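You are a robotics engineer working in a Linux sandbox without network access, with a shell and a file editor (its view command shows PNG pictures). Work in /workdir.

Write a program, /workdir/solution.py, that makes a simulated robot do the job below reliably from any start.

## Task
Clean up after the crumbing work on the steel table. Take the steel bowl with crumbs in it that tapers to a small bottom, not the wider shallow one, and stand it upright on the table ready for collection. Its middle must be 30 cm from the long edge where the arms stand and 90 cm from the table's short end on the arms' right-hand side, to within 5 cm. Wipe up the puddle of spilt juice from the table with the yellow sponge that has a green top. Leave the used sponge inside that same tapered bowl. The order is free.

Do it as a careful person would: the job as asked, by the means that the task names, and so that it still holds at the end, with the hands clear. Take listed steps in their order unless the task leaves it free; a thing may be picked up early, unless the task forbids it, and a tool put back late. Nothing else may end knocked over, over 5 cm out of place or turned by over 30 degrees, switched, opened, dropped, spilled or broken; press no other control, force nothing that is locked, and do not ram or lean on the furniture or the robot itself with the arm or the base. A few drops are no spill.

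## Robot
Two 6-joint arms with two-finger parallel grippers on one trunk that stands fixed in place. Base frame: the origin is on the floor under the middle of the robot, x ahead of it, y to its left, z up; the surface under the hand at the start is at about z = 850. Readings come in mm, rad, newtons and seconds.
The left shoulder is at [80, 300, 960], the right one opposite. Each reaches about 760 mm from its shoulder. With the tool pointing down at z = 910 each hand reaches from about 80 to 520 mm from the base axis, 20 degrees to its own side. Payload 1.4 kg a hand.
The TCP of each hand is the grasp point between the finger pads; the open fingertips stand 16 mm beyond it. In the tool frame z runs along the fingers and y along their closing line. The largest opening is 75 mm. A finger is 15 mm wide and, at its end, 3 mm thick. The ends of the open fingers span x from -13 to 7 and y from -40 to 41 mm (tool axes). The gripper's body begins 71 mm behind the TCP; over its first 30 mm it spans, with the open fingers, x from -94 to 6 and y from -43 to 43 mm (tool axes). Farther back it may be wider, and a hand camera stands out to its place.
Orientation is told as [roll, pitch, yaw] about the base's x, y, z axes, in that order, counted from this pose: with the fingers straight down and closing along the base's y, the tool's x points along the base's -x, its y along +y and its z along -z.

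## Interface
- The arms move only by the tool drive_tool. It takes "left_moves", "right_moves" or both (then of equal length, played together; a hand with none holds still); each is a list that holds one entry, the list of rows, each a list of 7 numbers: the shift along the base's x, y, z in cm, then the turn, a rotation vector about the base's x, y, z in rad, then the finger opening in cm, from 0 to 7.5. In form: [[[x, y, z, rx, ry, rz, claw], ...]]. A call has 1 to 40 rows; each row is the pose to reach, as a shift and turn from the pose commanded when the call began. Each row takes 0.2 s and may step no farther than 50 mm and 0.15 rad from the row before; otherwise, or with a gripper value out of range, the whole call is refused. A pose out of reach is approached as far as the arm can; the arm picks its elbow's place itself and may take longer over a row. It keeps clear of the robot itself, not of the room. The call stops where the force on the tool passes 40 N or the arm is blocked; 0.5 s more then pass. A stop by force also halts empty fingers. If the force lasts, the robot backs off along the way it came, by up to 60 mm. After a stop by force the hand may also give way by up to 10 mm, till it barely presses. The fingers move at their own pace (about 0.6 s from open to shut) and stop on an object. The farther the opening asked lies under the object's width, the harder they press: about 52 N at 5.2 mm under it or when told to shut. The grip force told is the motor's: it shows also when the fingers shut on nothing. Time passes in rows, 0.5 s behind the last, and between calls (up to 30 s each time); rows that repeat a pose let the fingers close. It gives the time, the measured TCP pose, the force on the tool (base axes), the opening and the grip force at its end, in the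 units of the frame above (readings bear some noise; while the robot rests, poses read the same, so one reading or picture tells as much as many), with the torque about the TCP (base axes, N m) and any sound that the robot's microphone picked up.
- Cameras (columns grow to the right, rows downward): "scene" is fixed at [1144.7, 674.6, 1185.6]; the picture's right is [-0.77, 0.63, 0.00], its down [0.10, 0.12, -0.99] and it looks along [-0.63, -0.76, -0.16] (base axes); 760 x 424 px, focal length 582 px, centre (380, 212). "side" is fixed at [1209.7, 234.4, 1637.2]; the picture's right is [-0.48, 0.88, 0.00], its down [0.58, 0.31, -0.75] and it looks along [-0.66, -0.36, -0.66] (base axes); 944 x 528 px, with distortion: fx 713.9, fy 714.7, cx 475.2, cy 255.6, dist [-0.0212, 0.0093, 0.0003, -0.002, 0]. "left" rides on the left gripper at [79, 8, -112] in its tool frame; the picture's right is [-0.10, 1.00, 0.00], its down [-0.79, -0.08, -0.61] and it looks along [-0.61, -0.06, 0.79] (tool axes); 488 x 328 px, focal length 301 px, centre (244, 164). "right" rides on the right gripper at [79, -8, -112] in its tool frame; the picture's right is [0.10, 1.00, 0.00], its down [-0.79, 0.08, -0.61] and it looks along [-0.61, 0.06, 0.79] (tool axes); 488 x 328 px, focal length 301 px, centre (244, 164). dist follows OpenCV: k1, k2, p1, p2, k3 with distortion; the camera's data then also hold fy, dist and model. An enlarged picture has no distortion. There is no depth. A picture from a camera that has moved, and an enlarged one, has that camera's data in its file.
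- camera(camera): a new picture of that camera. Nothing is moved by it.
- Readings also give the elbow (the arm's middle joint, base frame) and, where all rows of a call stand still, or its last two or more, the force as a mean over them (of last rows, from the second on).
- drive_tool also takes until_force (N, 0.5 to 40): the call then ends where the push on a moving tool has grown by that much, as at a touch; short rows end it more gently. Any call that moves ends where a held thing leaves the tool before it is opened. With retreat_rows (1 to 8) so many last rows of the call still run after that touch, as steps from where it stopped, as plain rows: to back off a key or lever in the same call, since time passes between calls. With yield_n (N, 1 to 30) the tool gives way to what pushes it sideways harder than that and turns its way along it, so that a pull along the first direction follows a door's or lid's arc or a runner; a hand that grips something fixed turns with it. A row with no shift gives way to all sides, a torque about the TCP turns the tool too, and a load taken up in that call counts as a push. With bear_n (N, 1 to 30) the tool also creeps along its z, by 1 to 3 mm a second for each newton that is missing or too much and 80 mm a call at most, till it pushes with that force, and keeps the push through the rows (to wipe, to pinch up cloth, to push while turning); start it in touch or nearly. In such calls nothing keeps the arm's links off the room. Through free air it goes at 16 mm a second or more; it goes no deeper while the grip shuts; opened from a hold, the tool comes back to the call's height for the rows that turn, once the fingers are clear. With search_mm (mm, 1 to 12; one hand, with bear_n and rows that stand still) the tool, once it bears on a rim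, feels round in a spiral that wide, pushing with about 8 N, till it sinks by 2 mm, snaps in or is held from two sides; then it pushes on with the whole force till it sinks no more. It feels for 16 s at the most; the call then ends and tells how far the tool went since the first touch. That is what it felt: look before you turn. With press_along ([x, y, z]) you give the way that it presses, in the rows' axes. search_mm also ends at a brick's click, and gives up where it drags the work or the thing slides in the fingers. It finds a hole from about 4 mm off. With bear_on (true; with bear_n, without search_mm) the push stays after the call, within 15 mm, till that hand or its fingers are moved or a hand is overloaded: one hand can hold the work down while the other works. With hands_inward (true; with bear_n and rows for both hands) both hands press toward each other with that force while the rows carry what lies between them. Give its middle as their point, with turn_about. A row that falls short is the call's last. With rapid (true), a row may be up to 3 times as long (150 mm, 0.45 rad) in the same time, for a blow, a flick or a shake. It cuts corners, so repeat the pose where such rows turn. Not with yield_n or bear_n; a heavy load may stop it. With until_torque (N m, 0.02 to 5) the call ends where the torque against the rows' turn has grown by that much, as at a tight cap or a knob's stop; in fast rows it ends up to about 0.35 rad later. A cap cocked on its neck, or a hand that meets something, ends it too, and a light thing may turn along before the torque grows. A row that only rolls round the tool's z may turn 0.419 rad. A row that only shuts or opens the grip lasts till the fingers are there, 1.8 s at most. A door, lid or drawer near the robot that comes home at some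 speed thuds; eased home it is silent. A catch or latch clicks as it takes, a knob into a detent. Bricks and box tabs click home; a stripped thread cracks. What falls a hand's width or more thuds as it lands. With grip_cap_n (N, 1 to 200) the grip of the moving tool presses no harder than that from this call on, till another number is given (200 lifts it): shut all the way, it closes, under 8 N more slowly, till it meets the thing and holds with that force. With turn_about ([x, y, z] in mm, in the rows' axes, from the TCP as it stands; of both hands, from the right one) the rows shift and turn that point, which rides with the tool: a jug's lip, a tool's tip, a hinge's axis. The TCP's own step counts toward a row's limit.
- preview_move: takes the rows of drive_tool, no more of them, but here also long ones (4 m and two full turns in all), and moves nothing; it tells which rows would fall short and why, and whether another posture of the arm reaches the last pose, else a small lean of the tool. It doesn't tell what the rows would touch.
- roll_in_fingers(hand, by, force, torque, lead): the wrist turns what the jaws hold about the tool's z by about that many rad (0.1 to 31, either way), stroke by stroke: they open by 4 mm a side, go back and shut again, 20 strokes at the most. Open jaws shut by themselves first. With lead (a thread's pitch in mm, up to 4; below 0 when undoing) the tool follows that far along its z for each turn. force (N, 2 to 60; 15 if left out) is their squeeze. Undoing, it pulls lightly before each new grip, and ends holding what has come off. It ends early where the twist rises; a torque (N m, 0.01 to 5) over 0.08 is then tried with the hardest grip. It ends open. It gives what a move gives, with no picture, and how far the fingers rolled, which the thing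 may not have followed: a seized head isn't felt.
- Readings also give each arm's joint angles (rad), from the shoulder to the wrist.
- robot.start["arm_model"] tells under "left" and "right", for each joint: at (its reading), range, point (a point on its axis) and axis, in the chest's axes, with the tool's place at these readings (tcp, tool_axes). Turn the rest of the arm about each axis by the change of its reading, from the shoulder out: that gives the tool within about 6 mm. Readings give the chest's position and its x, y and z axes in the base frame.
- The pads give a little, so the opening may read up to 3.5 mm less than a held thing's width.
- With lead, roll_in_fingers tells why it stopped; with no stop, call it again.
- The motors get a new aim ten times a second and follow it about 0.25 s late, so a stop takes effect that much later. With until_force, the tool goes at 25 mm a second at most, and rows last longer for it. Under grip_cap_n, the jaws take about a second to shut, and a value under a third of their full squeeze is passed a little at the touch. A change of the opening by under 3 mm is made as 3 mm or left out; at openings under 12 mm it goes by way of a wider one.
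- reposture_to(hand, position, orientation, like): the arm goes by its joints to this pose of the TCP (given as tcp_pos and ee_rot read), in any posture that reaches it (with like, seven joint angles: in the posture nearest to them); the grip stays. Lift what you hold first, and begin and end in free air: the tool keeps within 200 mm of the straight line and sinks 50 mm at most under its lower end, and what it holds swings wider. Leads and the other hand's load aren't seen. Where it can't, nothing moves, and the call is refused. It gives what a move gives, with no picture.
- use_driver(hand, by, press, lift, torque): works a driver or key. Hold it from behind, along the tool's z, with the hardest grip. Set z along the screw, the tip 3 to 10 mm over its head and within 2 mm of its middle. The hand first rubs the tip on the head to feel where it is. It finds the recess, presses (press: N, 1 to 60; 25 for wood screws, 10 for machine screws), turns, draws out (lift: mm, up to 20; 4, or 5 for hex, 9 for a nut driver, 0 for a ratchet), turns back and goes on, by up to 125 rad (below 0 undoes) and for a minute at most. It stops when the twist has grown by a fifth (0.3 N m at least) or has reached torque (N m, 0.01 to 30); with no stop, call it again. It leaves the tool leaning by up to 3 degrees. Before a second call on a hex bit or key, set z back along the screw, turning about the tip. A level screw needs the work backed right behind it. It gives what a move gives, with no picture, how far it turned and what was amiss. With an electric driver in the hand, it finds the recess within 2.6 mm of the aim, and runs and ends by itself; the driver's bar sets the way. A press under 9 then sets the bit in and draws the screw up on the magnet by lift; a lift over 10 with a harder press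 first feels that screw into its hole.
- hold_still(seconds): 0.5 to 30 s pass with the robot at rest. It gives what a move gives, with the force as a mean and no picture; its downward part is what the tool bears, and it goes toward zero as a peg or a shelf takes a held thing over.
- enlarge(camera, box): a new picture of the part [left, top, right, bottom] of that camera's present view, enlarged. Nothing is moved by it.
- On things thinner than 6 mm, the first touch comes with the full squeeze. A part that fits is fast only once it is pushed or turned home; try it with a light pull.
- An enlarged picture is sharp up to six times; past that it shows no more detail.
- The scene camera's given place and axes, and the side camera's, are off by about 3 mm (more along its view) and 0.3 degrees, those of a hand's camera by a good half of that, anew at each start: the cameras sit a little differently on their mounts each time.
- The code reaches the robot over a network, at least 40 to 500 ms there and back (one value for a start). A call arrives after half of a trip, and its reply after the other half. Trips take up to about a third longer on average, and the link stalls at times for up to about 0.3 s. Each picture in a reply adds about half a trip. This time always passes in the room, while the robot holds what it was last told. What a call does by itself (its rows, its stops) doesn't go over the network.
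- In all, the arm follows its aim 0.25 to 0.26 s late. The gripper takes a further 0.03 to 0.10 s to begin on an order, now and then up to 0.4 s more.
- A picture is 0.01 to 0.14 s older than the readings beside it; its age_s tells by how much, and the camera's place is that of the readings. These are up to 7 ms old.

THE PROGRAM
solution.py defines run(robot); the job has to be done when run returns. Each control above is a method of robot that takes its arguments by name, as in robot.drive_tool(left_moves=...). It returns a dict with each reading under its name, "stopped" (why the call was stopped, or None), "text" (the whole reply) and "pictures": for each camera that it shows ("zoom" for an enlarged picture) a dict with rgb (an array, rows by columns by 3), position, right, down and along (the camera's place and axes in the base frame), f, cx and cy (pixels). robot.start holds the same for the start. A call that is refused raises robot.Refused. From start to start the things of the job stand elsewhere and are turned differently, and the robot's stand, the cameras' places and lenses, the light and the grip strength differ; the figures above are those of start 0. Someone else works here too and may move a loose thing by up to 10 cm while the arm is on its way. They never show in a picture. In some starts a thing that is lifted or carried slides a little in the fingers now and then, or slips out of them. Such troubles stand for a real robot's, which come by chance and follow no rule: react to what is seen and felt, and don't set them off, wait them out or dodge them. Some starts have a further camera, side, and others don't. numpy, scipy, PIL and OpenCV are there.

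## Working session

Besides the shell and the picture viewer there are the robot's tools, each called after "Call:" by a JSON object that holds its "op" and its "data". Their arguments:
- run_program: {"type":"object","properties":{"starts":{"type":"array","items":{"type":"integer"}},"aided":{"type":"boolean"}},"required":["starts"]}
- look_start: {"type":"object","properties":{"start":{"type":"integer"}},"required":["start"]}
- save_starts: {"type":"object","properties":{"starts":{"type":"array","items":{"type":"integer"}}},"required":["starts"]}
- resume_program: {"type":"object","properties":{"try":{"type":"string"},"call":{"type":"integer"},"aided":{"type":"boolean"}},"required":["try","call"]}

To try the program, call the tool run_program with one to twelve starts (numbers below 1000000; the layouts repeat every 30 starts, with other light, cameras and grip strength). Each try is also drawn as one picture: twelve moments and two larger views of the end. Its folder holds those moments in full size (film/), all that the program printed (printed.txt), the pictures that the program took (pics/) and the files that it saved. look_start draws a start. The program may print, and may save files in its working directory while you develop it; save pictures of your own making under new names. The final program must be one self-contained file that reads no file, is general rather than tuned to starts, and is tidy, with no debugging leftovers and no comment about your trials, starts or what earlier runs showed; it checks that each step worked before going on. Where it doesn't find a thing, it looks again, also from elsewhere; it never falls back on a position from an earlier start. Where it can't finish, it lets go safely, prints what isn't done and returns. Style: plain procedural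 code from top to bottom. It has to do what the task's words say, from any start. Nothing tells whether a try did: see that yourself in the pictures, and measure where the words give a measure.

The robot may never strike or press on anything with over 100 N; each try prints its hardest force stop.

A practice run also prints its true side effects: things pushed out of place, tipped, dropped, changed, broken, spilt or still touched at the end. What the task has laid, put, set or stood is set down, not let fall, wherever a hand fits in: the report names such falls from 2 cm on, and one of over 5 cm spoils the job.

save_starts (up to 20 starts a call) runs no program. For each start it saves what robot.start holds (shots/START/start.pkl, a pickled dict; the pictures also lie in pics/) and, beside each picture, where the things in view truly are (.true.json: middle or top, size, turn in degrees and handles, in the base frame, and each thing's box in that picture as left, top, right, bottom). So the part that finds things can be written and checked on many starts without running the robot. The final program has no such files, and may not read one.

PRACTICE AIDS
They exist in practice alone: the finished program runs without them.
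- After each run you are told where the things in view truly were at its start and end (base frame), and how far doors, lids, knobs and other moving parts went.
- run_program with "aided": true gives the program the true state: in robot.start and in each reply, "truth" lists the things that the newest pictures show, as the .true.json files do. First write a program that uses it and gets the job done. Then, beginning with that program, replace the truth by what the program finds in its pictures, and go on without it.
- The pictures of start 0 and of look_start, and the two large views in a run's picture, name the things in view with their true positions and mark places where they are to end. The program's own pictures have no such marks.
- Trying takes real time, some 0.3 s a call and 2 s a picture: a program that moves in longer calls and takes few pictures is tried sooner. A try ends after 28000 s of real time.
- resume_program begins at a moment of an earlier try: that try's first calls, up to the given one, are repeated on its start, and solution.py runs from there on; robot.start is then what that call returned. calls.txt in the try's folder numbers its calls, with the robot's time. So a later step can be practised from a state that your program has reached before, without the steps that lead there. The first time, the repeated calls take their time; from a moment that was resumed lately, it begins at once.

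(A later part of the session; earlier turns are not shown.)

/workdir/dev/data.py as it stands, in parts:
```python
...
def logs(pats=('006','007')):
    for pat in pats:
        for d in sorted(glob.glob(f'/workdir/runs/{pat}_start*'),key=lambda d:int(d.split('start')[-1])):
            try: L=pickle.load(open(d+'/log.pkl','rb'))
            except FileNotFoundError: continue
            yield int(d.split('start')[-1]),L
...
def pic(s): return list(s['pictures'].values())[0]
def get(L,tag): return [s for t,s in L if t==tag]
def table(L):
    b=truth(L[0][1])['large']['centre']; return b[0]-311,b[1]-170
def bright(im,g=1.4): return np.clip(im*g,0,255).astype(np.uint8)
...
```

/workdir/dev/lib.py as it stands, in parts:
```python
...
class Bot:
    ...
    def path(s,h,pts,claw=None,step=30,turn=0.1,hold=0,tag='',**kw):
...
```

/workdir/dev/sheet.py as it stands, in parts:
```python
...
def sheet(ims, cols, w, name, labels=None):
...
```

```bash
cd /workdir && cat src/b_vision.py && cat dev/spy.py dev/collect.py dev/data.py dev/pics.py dev/t_rim.py
```

```text
# Cameras. A view's error is six numbers: how far its pivot truly lies from where it is read, and
# how far it is truly turned about that pivot. A hand camera's pivot is the TCP.

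HAND_SLACK = np.array([5.0, 5.0, 5.0, 0.05, 0.05, 0.05])
FIXED_SLACK = np.array([3.0, 3.0, 3.0, 0.005, 0.005, 0.005])
chance = np.random.default_rng(0)


def make_view(picture, hand=None):
    view = dict(picture, error=np.zeros(6), hand=hand, free=np.ones(picture["rgb"].shape[:2], bool),
                slack=HAND_SLACK if hand else FIXED_SLACK,
                pivot=arms[hand]["position"] if hand else np.array(picture["position"]))
    if hand:
        view["axes"] = arms[hand]["axes"]
        gap = arms[hand]["width"] / 2
        finger = np.array([(x, gap + y, z) for x, y, z in [
            (-14, -2, 18), (9, -2, 18), (-14, 5, 18), (9, 5, 18), (9, -2, -60), (9, 27, -45), (9, 29, -72),
            (-94, -2, -55), (-94, 14, -55), (-45, -2, -18)]])
        body = np.array([(x, y, z) for x in (-94, 8) for y in (-70, 70) for z in (-58, -85)])
        for part in (finger, finger * [1, -1, 1], body):
            view["free"] &= ~silhouette(view, view["pivot"] + part @ view["axes"].T, 3)
    return view


def project(view, points, error=None):
    """Array coordinates (column, row) of points; with a stack of errors, points is a stack of sets."""
    error = view["error"] if error is None else error
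    if np.any(error):
        points = view["pivot"] + (points - view["pivot"] - error[..., None, :3]) @ turn(error[..., 3:])
    seen = (points - view["position"]) @ np.array([view["right"], view["down"], view["along"]]).T
    depth = np.maximum(seen[..., 2], 1e-3)
    x, y = np.clip(seen[..., 0] / depth, -9, 9), np.clip(seen[..., 1] / depth, -9, 9)
    if "dist" in view:
        k1, k2, p1, p2, k3 = view["dist"]
        r = x * x + y * y
        bend = 1 + r * (k1 + r * (k2 + r * k3))
        x, y = x * bend + 2 * p1 * x * y + p2 * (r + 2 * x * x), y * bend + p1 * (r + 2 * y * y) + 2 * p2 * x * y
    pixels = np.stack([view["cx"] - 0.5 + view["f"] * x, view["cy"] - 0.5 + view.get("fy", view["f"]) * y], -1)
    return np.clip(pixels, -8000, 8000)


def eye(view):
    return view["pivot"] + view["error"][:3] + turn(view["error"][3:]) @ (view["position"] - view["pivot"])


def unproject(view, pixels, height):
    """Where the rays through these pixels meet the level plane at that height."""
    lens = np.array([[view["f"], 0, view["cx"] - 0.5], [0, view.get("fy", view["f"]), view["cy"] - 0.5], [0, 0, 1]])
    flat = cv2.undistortPoints(np.array(pixels, float).reshape(-1, 1, 2), lens, np.array(view.get("dist", np.zeros(5))))[:, 0]
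    rays = (flat[:, :1] * view["right"] + flat[:, 1:] * view["down"] + view["along"]) @ turn(view["error"][3:]).T
    return eye(view) + rays * (height - eye(view)[2]) / np.minimum(rays[:, 2:], -1e-3)


def sample(image, pixels):
    """Bilinear values of an image at pixels, zero outside it."""
    flat = pixels.reshape(-1, 2).astype(np.float32)
    padded = np.zeros((-(-len(flat) // 1000) * 1000, 2), np.float32)
    padded[:len(flat)] = flat
    values = cv2.remap(image.astype(np.float32, copy=False), padded.reshape(-1, 1000, 2), None, cv2.INTER_LINEAR)
    return values.reshape(len(padded), -1)[:len(flat)].reshape(pixels.shape[:-1] + image.shape[2:])


def silhouette(view, points, grow=0):
    mask = np.zeros(view["rgb"].shape[:2], np.uint8)
    cv2.fillConvexPoly(mask, cv2.convexHull(np.round(project(view, points)).astype(np.int32)), 1)
    return cv2.dilate(mask, np.ones((2 * grow + 1, 2 * grow + 1), np.uint8)) > 0


def edge_field(view, blur):
    """Edge strength (0 to 1) times the doubled angle of the edge, so that its polarity drops out."""
    fields = view.setdefault("edges", {})
    if not fields:
        shade = cv2.GaussianBlur(np.log(view["rgb"].mean(2, dtype=np.float32) + 12), (0, 0), 0.8)
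        gy, gx = np.gradient(shade)
        size = np.hypot(gx, gy) + 1e-6
        floor = 0.012 + 2 * np.percentile(size, 30)
        strength = (size / np.hypot(cv2.dilate(size, np.ones((3, 3), np.uint8)), floor)) ** 3 * view["free"]
        fields[0] = np.dstack([gx * gx - gy * gy, 2 * gx * gy]) * (strength / size**2)[..., None].astype(np.float32)
    if blur not in fields:
        fields[blur] = cv2.GaussianBlur(fields[0], (0, 0), blur) * np.sqrt(1 + blur**2)
    return fields[blur]


def edge_support(view, outline, blur):
    """How well each point of closed outlines (pixels, on the last but one axis) lies along an edge."""
    along = np.roll(outline, -1, -2) - np.roll(outline, 1, -2)
    x, y = along[..., 0], along[..., 1]
    field = sample(edge_field(view, blur), outline)
    return (field[..., 0] * (y * y - x * x) - field[..., 1] * 2 * x * y) / (x * x + y * y + 1e-9)


def climb(score, start, spread, rounds=8, count=300):
    """Maximise a score of many parameter sets at once by drawing them ever closer round the best."""
    best, middle, scatter = start, start, spread if np.ndim(spread) == 2 else np.diag(np.square(spread))
    for _ in range(rounds):
        tries = np.vstack([best, chance.multivariate_normal(middle, scatter, count, check_valid="ignore")])
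        top = tries[np.argsort(-score(tries))[:count // 8]]
        scatter = 0.25 * scatter + 0.75 * (top - middle).T @ (top - middle) / len(top)
        best, middle = top[0], top.mean(0)
    return best, scatter


# The bowls

RIM_RADIUS, RIM_HEIGHT, MOUTH_RADIUS, FOOT_RADIUS = 104.0, 60.5, 92.0, 57.0
TAPERED = [(RIM_RADIUS, RIM_HEIGHT), (MOUTH_RADIUS, RIM_HEIGHT)]
SHALLOW = [(115.0, 50.5), (106.0, 50.5)]


def circles(shape, count=64):
    angles = np.arange(count) * 2 * np.pi / count
    return np.array([np.stack([r * np.cos(angles), r * np.sin(angles), np.full(count, TABLE_Z + h)], 1) for r, h in shape])


def rim_error(guess):
    """A guess is x, y of the bowl and the view's error in height and attitude."""
    zero = np.zeros(guess.shape[:-1] + (1,))
    return np.concatenate([zero, zero, guess[..., 2:], zero], -1)


def rim_pixels(view, guesses, shape, count):
    points = circles(shape, count).reshape(-1, 3) + guesses[:, None, :3] * [1, 1, 0]
    return project(view, points, rim_error(guesses)).reshape(len(guesses), len(shape), count, 2)


def rim_score(view, guesses, shape, blur, count=64):
    support = edge_support(view, rim_pixels(view, guesses, shape, count), blur).mean((1, 2))
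    return support - 0.006 * np.square(guesses[:, 2:] / view["slack"][2:5]).sum(1)


def find_rim(view, low, high, shape=TAPERED):
    """The best match for a bowl's flange with its middle between the corners low and high."""
    count = int(np.clip(np.prod(np.subtract(high, low)) / (3 if view["hand"] else 12), 4000, 60000))
    guesses = np.hstack([chance.uniform(low, high, (count, 2)), chance.normal(0, view["slack"][2:5], (count, 3))])
    blur = 4 if view["hand"] else 2
    scores = np.concatenate([rim_score(view, part, shape, blur, 20) for part in np.array_split(guesses, count // 4000)])
    found = []
    for _ in range(6):
        guess, scatter = guesses[np.argmax(scores)], np.r_[8, 8, view["slack"][2:5] * 0.5]
        scores[np.linalg.norm(guesses[:, :2] - guess[:2], axis=1) < 15] = -9
        for softness in (blur, blur / 2, 0):
            guess, scatter = climb(lambda tries: rim_score(view, tries, shape, softness, 48), guess, scatter, 6, 200)
            scatter = scatter * 3
        found.append(guess)
    guess = found[np.argmax(rim_score(view, np.array(found), shape, 0, 160))]
    guess, _ = climb(lambda tries: rim_score(view, tries, shape, 0, 160), guess, np.r_[1, 1, view["slack"][2:5] * 0.15])
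    pixels = rim_pixels(view, guess[None], shape, 160)[0]
    visible = sample(view["free"], pixels) > 0.5
    return {"middle": np.append(guess[:2], TABLE_Z), "error": rim_error(guess), "visible": visible.mean(),
            "match": edge_support(view, pixels, 0)[visible].sum() / max(visible.sum(), 1)}

# ---- development wrapper ----
import pickle as _pk, time as _tm
LOG=[]; TAG=['']; TRUTH={}
class Spy:
    def __init__(s,r,hide=False):
        s._r=r; s.Refused=r.Refused; s.start=dict(r.start); s.last=dict(r.start)
        if hide: s.start['pictures']={k:v for k,v in r.start['pictures'].items() if k!='side'}
        LOG.append(('start',dict(r.start))); s._t(r.start)
    def _t(s,r):
        for t in r.get('truth') or []: TRUTH[t['name']]=t
    def __getattr__(s,n):
        f=getattr(s._r,n)
        def g(**k):
            r=f(**k); s.last.update(r); s._t(r)
            if r.get('pictures'): LOG.append((TAG[0],dict(s.last,truth=list(TRUTH.values()),call=(n,k))))
            extra=[l for l in r['text'].split('\n') if not l.startswith(('left_','right_','chest','time','taken')) and 'joints allow' not in l and 'f, cx' not in l]
            if r['stopped'] or extra: print('   !',n,r.get('time'),r['stopped'],extra)
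            return r
        return g
def savelog():
    for t,s in LOG:
        for p in s['pictures'].values():
            for k in [k for k in p if k not in ('rgb','position','right','down','along','f','cx','cy','fy','dist','age_s')]: del p[k]
    _pk.dump(LOG,open('log.pkl','wb'))
def proj(p,X):
    d=np.array(X,float)-p['position']; z=d@p['along']
    return np.array([p['cx']+p['f']*(d@p['right'])/z,p['cy']+p['f']*(d@p['down'])/z])
def run(robot):
    robot=Spy(robot)
    try: job(robot)
    finally: savelog()
def job(robot):
    np.set_printoptions(precision=1,suppress=True)
    wake(robot)
    def pic(c,tag): TAG[0]=tag; robot.camera(camera=c)
    def zoom(X,mm,tag):
        TAG[0]=tag; p=robot.start['pictures']['scene']; u,v=proj(p,X); w=mm*p['f']/((np.array(X)-p['position'])@p['along']); H,W=p['rgb'].shape[:2]
        robot.enlarge(camera='scene',box=[int(max(0,u-w)),int(max(0,v-w*.56)),int(min(W,u+w)),int(min(H,v+w*.56))])
    def go(h,P,R,tag,**k):
        P=np.array(P,float); ok=reaches(h,P,R); move(robot,h,(P,R),**k); print(tag,ok,arms[h]['position']-P,np.degrees(turn_between(R,arms[h]['axes'])))
    for h,y in (('left',300),('right',-300)):
        go(h,arms[h]['position']+[-10,0,80],TOOL_DOWN,'up'); find_aim(robot,h); go(h,[290,y,990],TOOL_DOWN,'park'); pic(h,'park')
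    pic('scene','scene')
    B=np.array(TRUTH['tapered steel bowl']['centre']); S=TRUTH['sponge']
    zoom(B+[0,0,15],140,'zbowl'); zoom(S['centre'],110,'zsponge')
    h='right'; base=np.append(ARM_BASE[h],0)
    a=np.radians(-58); go(h,base+430*heading(a)+1000*UP,tool_axes(a,np.radians(22)),'corner1'); pic(h,'corner1')
    go(h,[300,-680,980],tool_axes(np.radians(-25),np.radians(25)),'corner2'); pic(h,'corner2')
    a=bearing(h,B); go(h,B-215*heading(a)+150*UP,tool_axes(a,0.42),'bview'); pic(h,'bview'); pic('scene','scene2')
    B=np.array(TRUTH['tapered steel bowl']['centre']); a=bearing(h,B)
    R=tool_axes(a,np.radians(48),np.pi/2); G=B+21*UP-87*heading(a)+12*R[:,0]
    go(h,G-70*R[:,2],R,'bpre'); pic(h,'bpre')
    go(h,[380,-200,1000],tool_axes(0.3,0.3),'back')
    S=TRUTH['sponge']; c=np.array(S['corners'])[:,:2]; e=max((c[1]-c[0],c[2]-c[1]),key=np.linalg.norm); y0=np.arctan2(e[1],e[0]); C=np.array(S['centre'])
    done=False
    for lean in (35,20,50,5):
        for h in ('right','left'):
            for yaw in sorted((y0,y0+np.pi),key=lambda y:-np.cos(y-bearing(h,C))):
                R=tool_axes(yaw,np.radians(lean)); G=C+8*UP-8*heading(yaw)
                if not done and reaches(h,G,R) and reaches(h,G+45*UP,R) and reaches(h,G+70*UP-30*heading(yaw),R):
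                    done=True; print('sponge',h,lean,np.degrees(yaw))
                    if h=='left': go('right',[290,-300,990],TOOL_DOWN,'park')
                    go(h,G+70*UP-30*heading(yaw),R,'sview'); pic(h,'sview')
                    go(h,G+40*UP,R,'spre',pace=12); pic(h,'spre')
import pickle,glob,re,sys,numpy as np
sys.path.insert(0,'/workdir/dev')
from sheet import sheet
def logs(pats=('006','007')):
    for pat in pats:
        for d in sorted(glob.glob(f'/workdir/runs/{pat}_start*'),key=lambda d:int(d.split('start')[-1])):
            try: L=pickle.load(open(d+'/log.pkl','rb'))
            except FileNotFoundError: continue
            yield int(d.split('start')[-1]),L
def truth(s): return {t['name'].split()[0]:t for t in s['truth']}
def pic(s): return list(s['pictures'].values())[0]
def get(L,tag): return [s for t,s in L if t==tag]
def table(L):
    b=truth(L[0][1])['large']['centre']; return b[0]-311,b[1]-170
def bright(im,g=1.4): return np.clip(im*g,0,255).astype(np.uint8)
import types,time,cv2
def load(*parts):
    m=types.ModuleType('sol'); exec(compile(''.join(open(p).read() for p in sorted(glob.glob('/workdir/src/[a-z]_*.py')) if not parts or p.split('/')[-1][0] in parts),'sol','exec'),m.__dict__); return m
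def view_of(m,s,cam=None):
    for h in ('left','right'): m.arms.setdefault(h,{})
    m.note(s); cam=cam or list(s['pictures'])[0]
    hand=cam if cam in('left','right') else None
    if cam=='zoom' and s['call'][1]['camera'] in ('left','right'): hand=s['call'][1]['camera']
    return m.make_view(s['pictures'][cam],hand)
def dots(im,px,c=(255,0,0),k=1):
    for u,v in np.reshape(px,(-1,2)):
        if 0<=u*k<im.shape[1] and 0<=v*k<im.shape[0]: cv2.circle(im,(int((u+.5)*k),int((v+.5)*k)),1,c,-1)
np.set_printoptions(precision=1,suppress=True,linewidth=200)
import sys,glob,os; sys.path.insert(0,'/workdir/dev')
from sheet import sheet
from PIL import Image; import numpy as np
d=sys.argv[1]; cols=int(sys.argv[2]); w=int(sys.argv[3]); pats=sys.argv[4:] or ['']
f=sorted(x for x in glob.glob(d+'/pics/*.png') if any(p in os.path.basename(x) for p in pats) and not os.path.basename(x).startswith('000'))
g=float(os.environ.get('G',1.4))
sheet([np.clip(np.array(Image.open(x).convert('RGB'))*g,0,255).astype(np.uint8) for x in f],cols,w,'/workdir/view/a.png',[os.path.basename(x) for x in f])
import sys; sys.path.insert(0,'dev')
from data import *
m=load('a','b'); ims=[];lab=[]
for st,L in logs():
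    out=[]
    for tag in ('scene','scene2','bview','bpre'):
        s=get(L,tag)[0]; v=view_of(m,s); B=np.array(truth(s)['tapered']['centre'][:2]); t0=time.time()
        r=m.find_rim(v,(300,-600),(900,400)) if tag!='bpre' else m.find_rim(v,B-35,B+35)
        out.append(f"{tag} {r['middle'][:2]-B} z{r['error'][2]:.1f} {np.degrees(r['error'][3:5])} m{r['match']:.2f} v{r['visible']:.2f} {time.time()-t0:.1f}s")
        if tag=='bpre':
            im=bright(cv2.resize(v['rgb'],None,fx=2,fy=2)); v['error']=r['error']; dots(im,m.project(v,m.circles(m.TAPERED).reshape(-1,3)+r['middle']*[1,1,0]),k=2)
            im[cv2.resize(v['free'].astype(np.uint8),None,fx=2,fy=2)==0,2]+=50
            ims.append(im);lab.append(st)
    print(st,' | '.join(out))
sheet(ims[:12],4,480,'view/a.png',lab)
```

```bash
cd /workdir && cat dev/sheet.py dev/lib.py && python -c "
import sys; sys.path.insert(0,'dev')
from data import *
ims=[];lab=[]
for st,L in logs():
    ims.append(bright(pic(get(L,'scene')[0])['rgb'],1.2)); lab.append(st)
sheet(ims[:12],3,640,'view/a.png',lab[:12])
"
```

```text
import pickle, sys, numpy as np
from PIL import Image, ImageDraw
def sheet(ims, cols, w, name, labels=None):
    h=max(int(w*im.shape[0]/im.shape[1]) for im in ims)
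    rows=(len(ims)+cols-1)//cols
    S=Image.new('RGB',(cols*w,rows*h))
    for k,im in enumerate(ims):
        I=Image.fromarray(im).resize((w,int(w*im.shape[0]/im.shape[1])),Image.LANCZOS)
        if labels: ImageDraw.Draw(I).text((4,4),str(labels[k]),fill=(255,255,0))
        S.paste(I,((k%cols)*w,(k//cols)*h))
    S.save(name)
if __name__=='__main__':
    cam=sys.argv[1]; ids=[int(x) for x in sys.argv[3:]]
    ims=[];lab=[]
    for i in ids:
        s=pickle.load(open(f'shots/{i}/start.pkl','rb'))
        if cam in s['pictures']: ims.append(s['pictures'][cam]['rgb']); lab.append(i)
    sheet(ims,3,640,sys.argv[2],lab)
import numpy as np, pickle, cv2
from scipy.spatial.transform import Rotation as Rot
DOWN=np.diag([-1.,1,-1])
BASE={'left':np.array([60.,300]),'right':np.array([60.,-300])}
def tool(yaw,tilt,roll=0,side=0):
    return Rot.from_euler('ZYX',[yaw,-tilt,side]).as_matrix()@DOWN@Rot.from_euler('z',roll).as_matrix()
def proj(p,X):
    d=np.array(X,float)-p['position']; z=d@p['along']
    x=(d@p['right'])/z; y=(d@p['down'])/z
    if 'dist' in p:
        k1,k2,p1,p2,k3=p['dist']; r=x*x+y*y; g=1+r*(k1+r*(k2+r*k3))
        x,y=x*g+2*p1*x*y+p2*(r+2*x*x), y*g+p1*(r+2*y*y)+2*p2*x*y
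    return np.stack([p['cx']+p['f']*x,p['cy']+p.get('fy',p['f'])*y],-1)
def ik(hand,p,R):
    W=p-R@np.array([44.5,0,166.5]); d=W[:2]-BASE[hand]; az=np.arctan2(d[1],d[0])
    A=Rot.from_euler('z',-az).as_matrix()@R
    z=A[:,2]; side=np.arcsin(np.clip(z[1],-1,1)); phi=np.arctan2(z[0],-z[2])
    B=tool(0,phi,0,side).T@A; roll=np.arctan2(B[1,0],B[0,0])
    r=np.hypot(*d)-20-73.7*np.sin(phi); h=W[2]-960+73.7*np.cos(phi)
    L=np.hypot(r,h); a,b=264.,252.2
    if L>a+b: return None,L
    up=np.arctan2(h,r)+np.arccos((a*a+L*L-b*b)/(2*a*L)); fore=np.arctan2(h,r)-np.arccos((b*b+L*L-a*a)/(2*b*L))
    q2=np.pi/2-up; q4=up-fore+0.2402; q5=np.pi-q2-q4-phi
    return np.array([az,q2,q4,q5,side,roll]),L
class Bot:
    def __init__(s,robot):
        s.r=robot; s.s=dict(robot.start); s.log=[('start',robot.start)]; s.truth=robot.start.get('truth'); s.claw={'left':75,'right':75}
    def pose(s,h):
        return np.array(s.s[h+'_tcp_pos']),Rot.from_euler('xyz',s.s[h+'_ee_rot']).as_matrix()@DOWN
    def T(s,name):
        return [t for t in s.truth if t['name'].startswith(name)][0]
    def upd(s,r):
        s.s.update(r)
        if r.get('truth'): s.truth=r['truth']
        return r
    def path(s,h,pts,claw=None,step=30,turn=0.1,hold=0,tag='',**kw):
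        if claw is not None: s.claw[h]=claw
        p0,R0=s.pose(h); p,R=p0,R0; rows=[]
        for P,Q in pts:
            w=Rot.from_matrix(Q@R.T).as_rotvec(); n=int(max(1,np.ceil(np.linalg.norm(P-p)/step),np.ceil(np.linalg.norm(w)/turn)))
            for k in range(1,n+1):
                Rk=Rot.from_rotvec(w*k/n).as_matrix()@R
                rows.append([*((p+(P-p)*k/n-p0)/10),*Rot.from_matrix(Rk@R0.T).as_rotvec(),s.claw[h]/10])
            p,R=P,Q
        rows+=[rows[-1]]*hold
        r=s.upd(s.r.drive_tool(**{h+'_moves':[[[float(x) for x in row] for row in rows]]},**kw))
        pp,RR=s.pose(h)
        print(tag,h,'t',r['time'],'pos',pp,'err',np.round(pp-p,1),np.round(np.degrees(Rot.from_matrix(RR@R.T).as_rotvec()),1),'F',r[h+'_contact_force'],'w',r[h+'_width'],r[h+'_gripper_force'],r['stopped'],[l for l in r['text'].split('\n') if not l.startswith(('left_','right_','chest','time')) and 'joints allow' not in l])
        return r
    def go(s,h,P,Q,fix=0,**kw):
        r=s.path(h,[(np.array(P,float),Q)],**kw)
        for _ in range(fix): r=s.path(h,[(np.array(P,float),Q)],tag='  fix')
        return r
    def grip(s,h,claw,n=4,**kw):
        return s.go(h,*s.pose(h),claw=claw,hold=n,tag='grip',**kw)
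    def pic(s,c,tag=''):
        r=s.upd(s.r.camera(camera=c)); s.log.append((tag,dict(s.s,pictures=r['pictures']))); return r['pictures'][c]
    def zoom(s,c,X,mm,tag=''):
        p=s.r.start['pictures'][c]; u,v=proj(p,X); w=mm*p['f']/((np.array(X)-p['position'])@p['along']); H,W=p['rgb'].shape[:2]
        r=s.upd(s.r.enlarge(camera=c,box=[int(max(0,u-w)),int(max(0,v-w*.56)),int(min(W,u+w)),int(min(H,v+w*.56))])); s.log.append((tag,dict(s.s,pictures=r['pictures']))); return r['pictures']['zoom']
    def save(s):
        pickle.dump(s.log,open('log.pkl','wb'))
def ortho(p,x0,x1,y0,y1,z,res=1.0):
    X,Y=np.meshgrid(np.arange(x1,x0,-res),np.arange(y1,y0,-res),indexing='ij')
    P=np.stack([X,Y,0*X+z],-1); uv=proj(p,P).astype(np.float32)
    uv[(P-p['position'])@p['along']<10]=-10
    return cv2.remap(p['rgb'],uv[...,0]-.5,uv[...,1]-.5,cv2.INTER_LINEAR)
def fk(hand,q):
    az,q2,q4,q5,side,roll=q
    up=np.pi/2-q2; fore=up-q4+0.2402; phi=np.pi-q2-q4-q5
    r=20+264*np.cos(up)+252.2*np.cos(fore)+73.7*np.sin(phi); z=960+264*np.sin(up)+252.2*np.sin(fore)-73.7*np.cos(phi)
    R=tool(az,phi,roll,side)
    return np.array([BASE[hand][0]+r*np.cos(az),BASE[hand][1]+r*np.sin(az),z])+R@np.array([44.5,0,166.5]),R
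```

View /workdir/view/a.png

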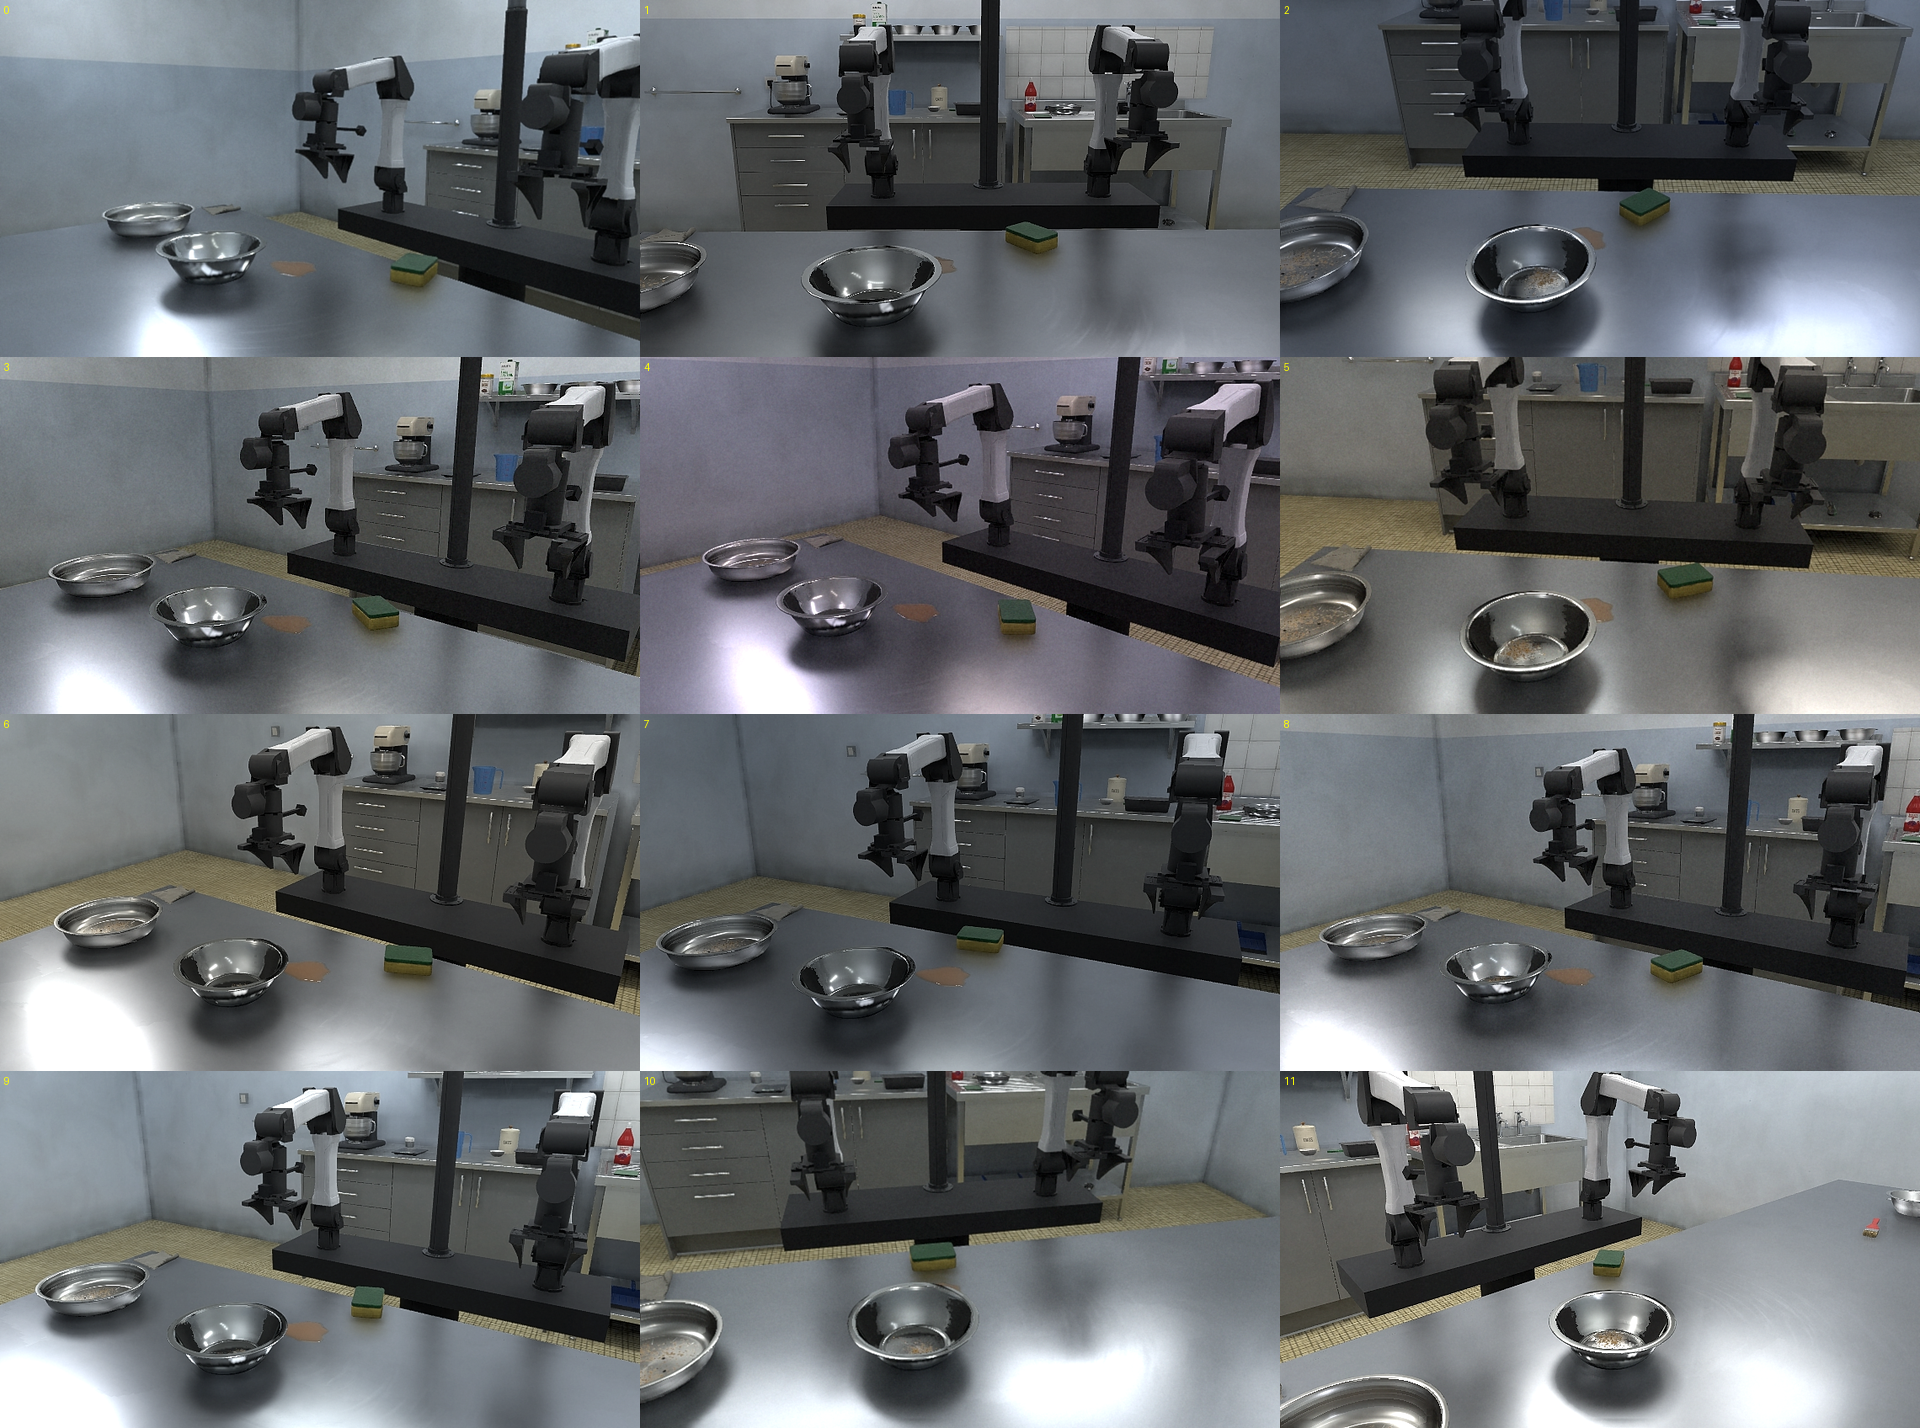

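```bash
cd /workdir && python -c "
import sys; sys.path.insert(0,'dev')
from data import *
ims=[];lab=[]
for st,L in logs():
    if st in (0,1,2,5,10,13):
        for tag in ('corner1','corner2','bview'):
            ims.append(bright(pic(get(L,tag)[0])['rgb'],1.3)); lab.append(f'{st} {tag} {np.round(table(L))}')
        ims.append(bright(pic(get(L,'park')[1])['rgb'],1.3)); lab.append('park')
sheet(ims,4,480,'view/a.png',lab)
for st,L in logs(): print(st,np.round(table(L)),pic(get(L,'corner1')[0])['rgb'].shape,round(pic(get(L,'corner1')[0])['f']),pic(get(L,'scene')[0])['rgb'].shape,round(pic(get(L,'scene')[0])['f']),pic(get(L,'scene')[0])['position'])
print(L[0][1]['truth'])
"
```

```text
0 [ 380. -750.] (328, 488, 3) 301 (424, 760, 3) 582 [1144.7  674.6 1185.6]
1 [ 330. -800.] (328, 488, 3) 301 (424, 760, 3) 582 [1380.1 -102.4 1222.5]
2 [ 330. -750.] (328, 488, 3) 301 (424, 760, 3) 582 [1313.3  -32.2 1391.7]
3 [ 330. -750.] (328, 488, 3) 301 (424, 760, 3) 582 [1191.5  509.7 1241.6]
4 [ 330. -800.] (328, 488, 3) 301 (424, 760, 3) 582 [1154.5  540.5 1290.3]
5 [ 280. -700.] (328, 488, 3) 301 (424, 760, 3) 582 [1229.    65.2 1361.2]
6 [ 280. -750.] (328, 488, 3) 301 (424, 760, 3) 582 [1187.7  418.9 1342.9]
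7 [ 280. -750.] (328, 488, 3) 301 (424, 760, 3) 582 [1247.2  300.6 1299.9]
8 [ 330. -800.] (328, 488, 3) 301 (424, 760, 3) 582 [1276.4  394.2 1276.9]
9 [ 330. -750.] (328, 488, 3) 301 (424, 760, 3) 582 [1279.3  368.  1325.6]
10 [ 330. -750.] (328, 488, 3) 301 (424, 760, 3) 575 [1324.5 -232.7 1367.9]
11 [ 330. -750.] (328, 488, 3) 301 (424, 760, 3) 518 [1114.9 -618.9 1267.5]
12 [ 330. -700.] (328, 488, 3) 301 (424, 760, 3) 582 [1326.3  -29.7 1337.6]
13 [ 380. -800.] (328, 488, 3) 301 (424, 760, 3) 582 [1366.   272.1 1406.6]
14 [ 330. -750.] (328, 488, 3) 301 (424, 760, 3) 582 [1249.7  414.6 1327.6]
15 [ 330. -700.] (328, 488, 3) 301 (424, 760, 3) 582 [1253.1  398.  1293.4]
16 [ 330. -750.] (328, 488, 3) 301 (424, 760, 3) 582 [1693.6 -158.9 1226.4]
17 [ 280. -750.] (328, 488, 3) 301 (424, 760, 3) 582 [1067.8  618.  1198.9]
[{'name': 'tapered steel bowl', 'centre': [613.0, -194.0, 880.0], 'size': [208.0, 208.0, 61.0], 'yaw': -170.0, 'tilt': 0, 'foot_top_z': [850.0, 911.0]}, {'name': 'steel table', 'top': [880.0, 100.0, 850.0], 'size': [1640.0, 1140.0], 'yaw': -90.0}, {'name': 'sponge', 'centre': [345.0, -94.0, 866.0], 'corners': [[387.0, -61.0, 867.0], [330.0, -42.0, 853.0], [303.0, -128.0, 853.0], [360.0, -146.0, 853.0]], 'top_z': 882.0}, {'name': 'large shallow steel bowl', 'centre': [591.0, -580.0, 875.0], 'size': [231.0, 231.0, 51.0], 'yaw': -90.0, 'tilt': 0, 'foot_top_z': [850.0, 901.0]}, {'name': 'wiping rag', 'centre': [350.0, -670.0, 855.0], 'corners': [[429.0, -710.0, 859.0], [395.0, -612.0, 860.0], [284.0, -623.0, 860.0], [286.0, -724.0, 851.0]], 'top_z': 868.0, 'own_corners': [[315.0, -742.0, 852.0], [286.0, -724.0, 851.0], [281.0, -699.0, 860.0], [359.0, -747.0, 851.0]], 'lies_open': 0.3}]
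```

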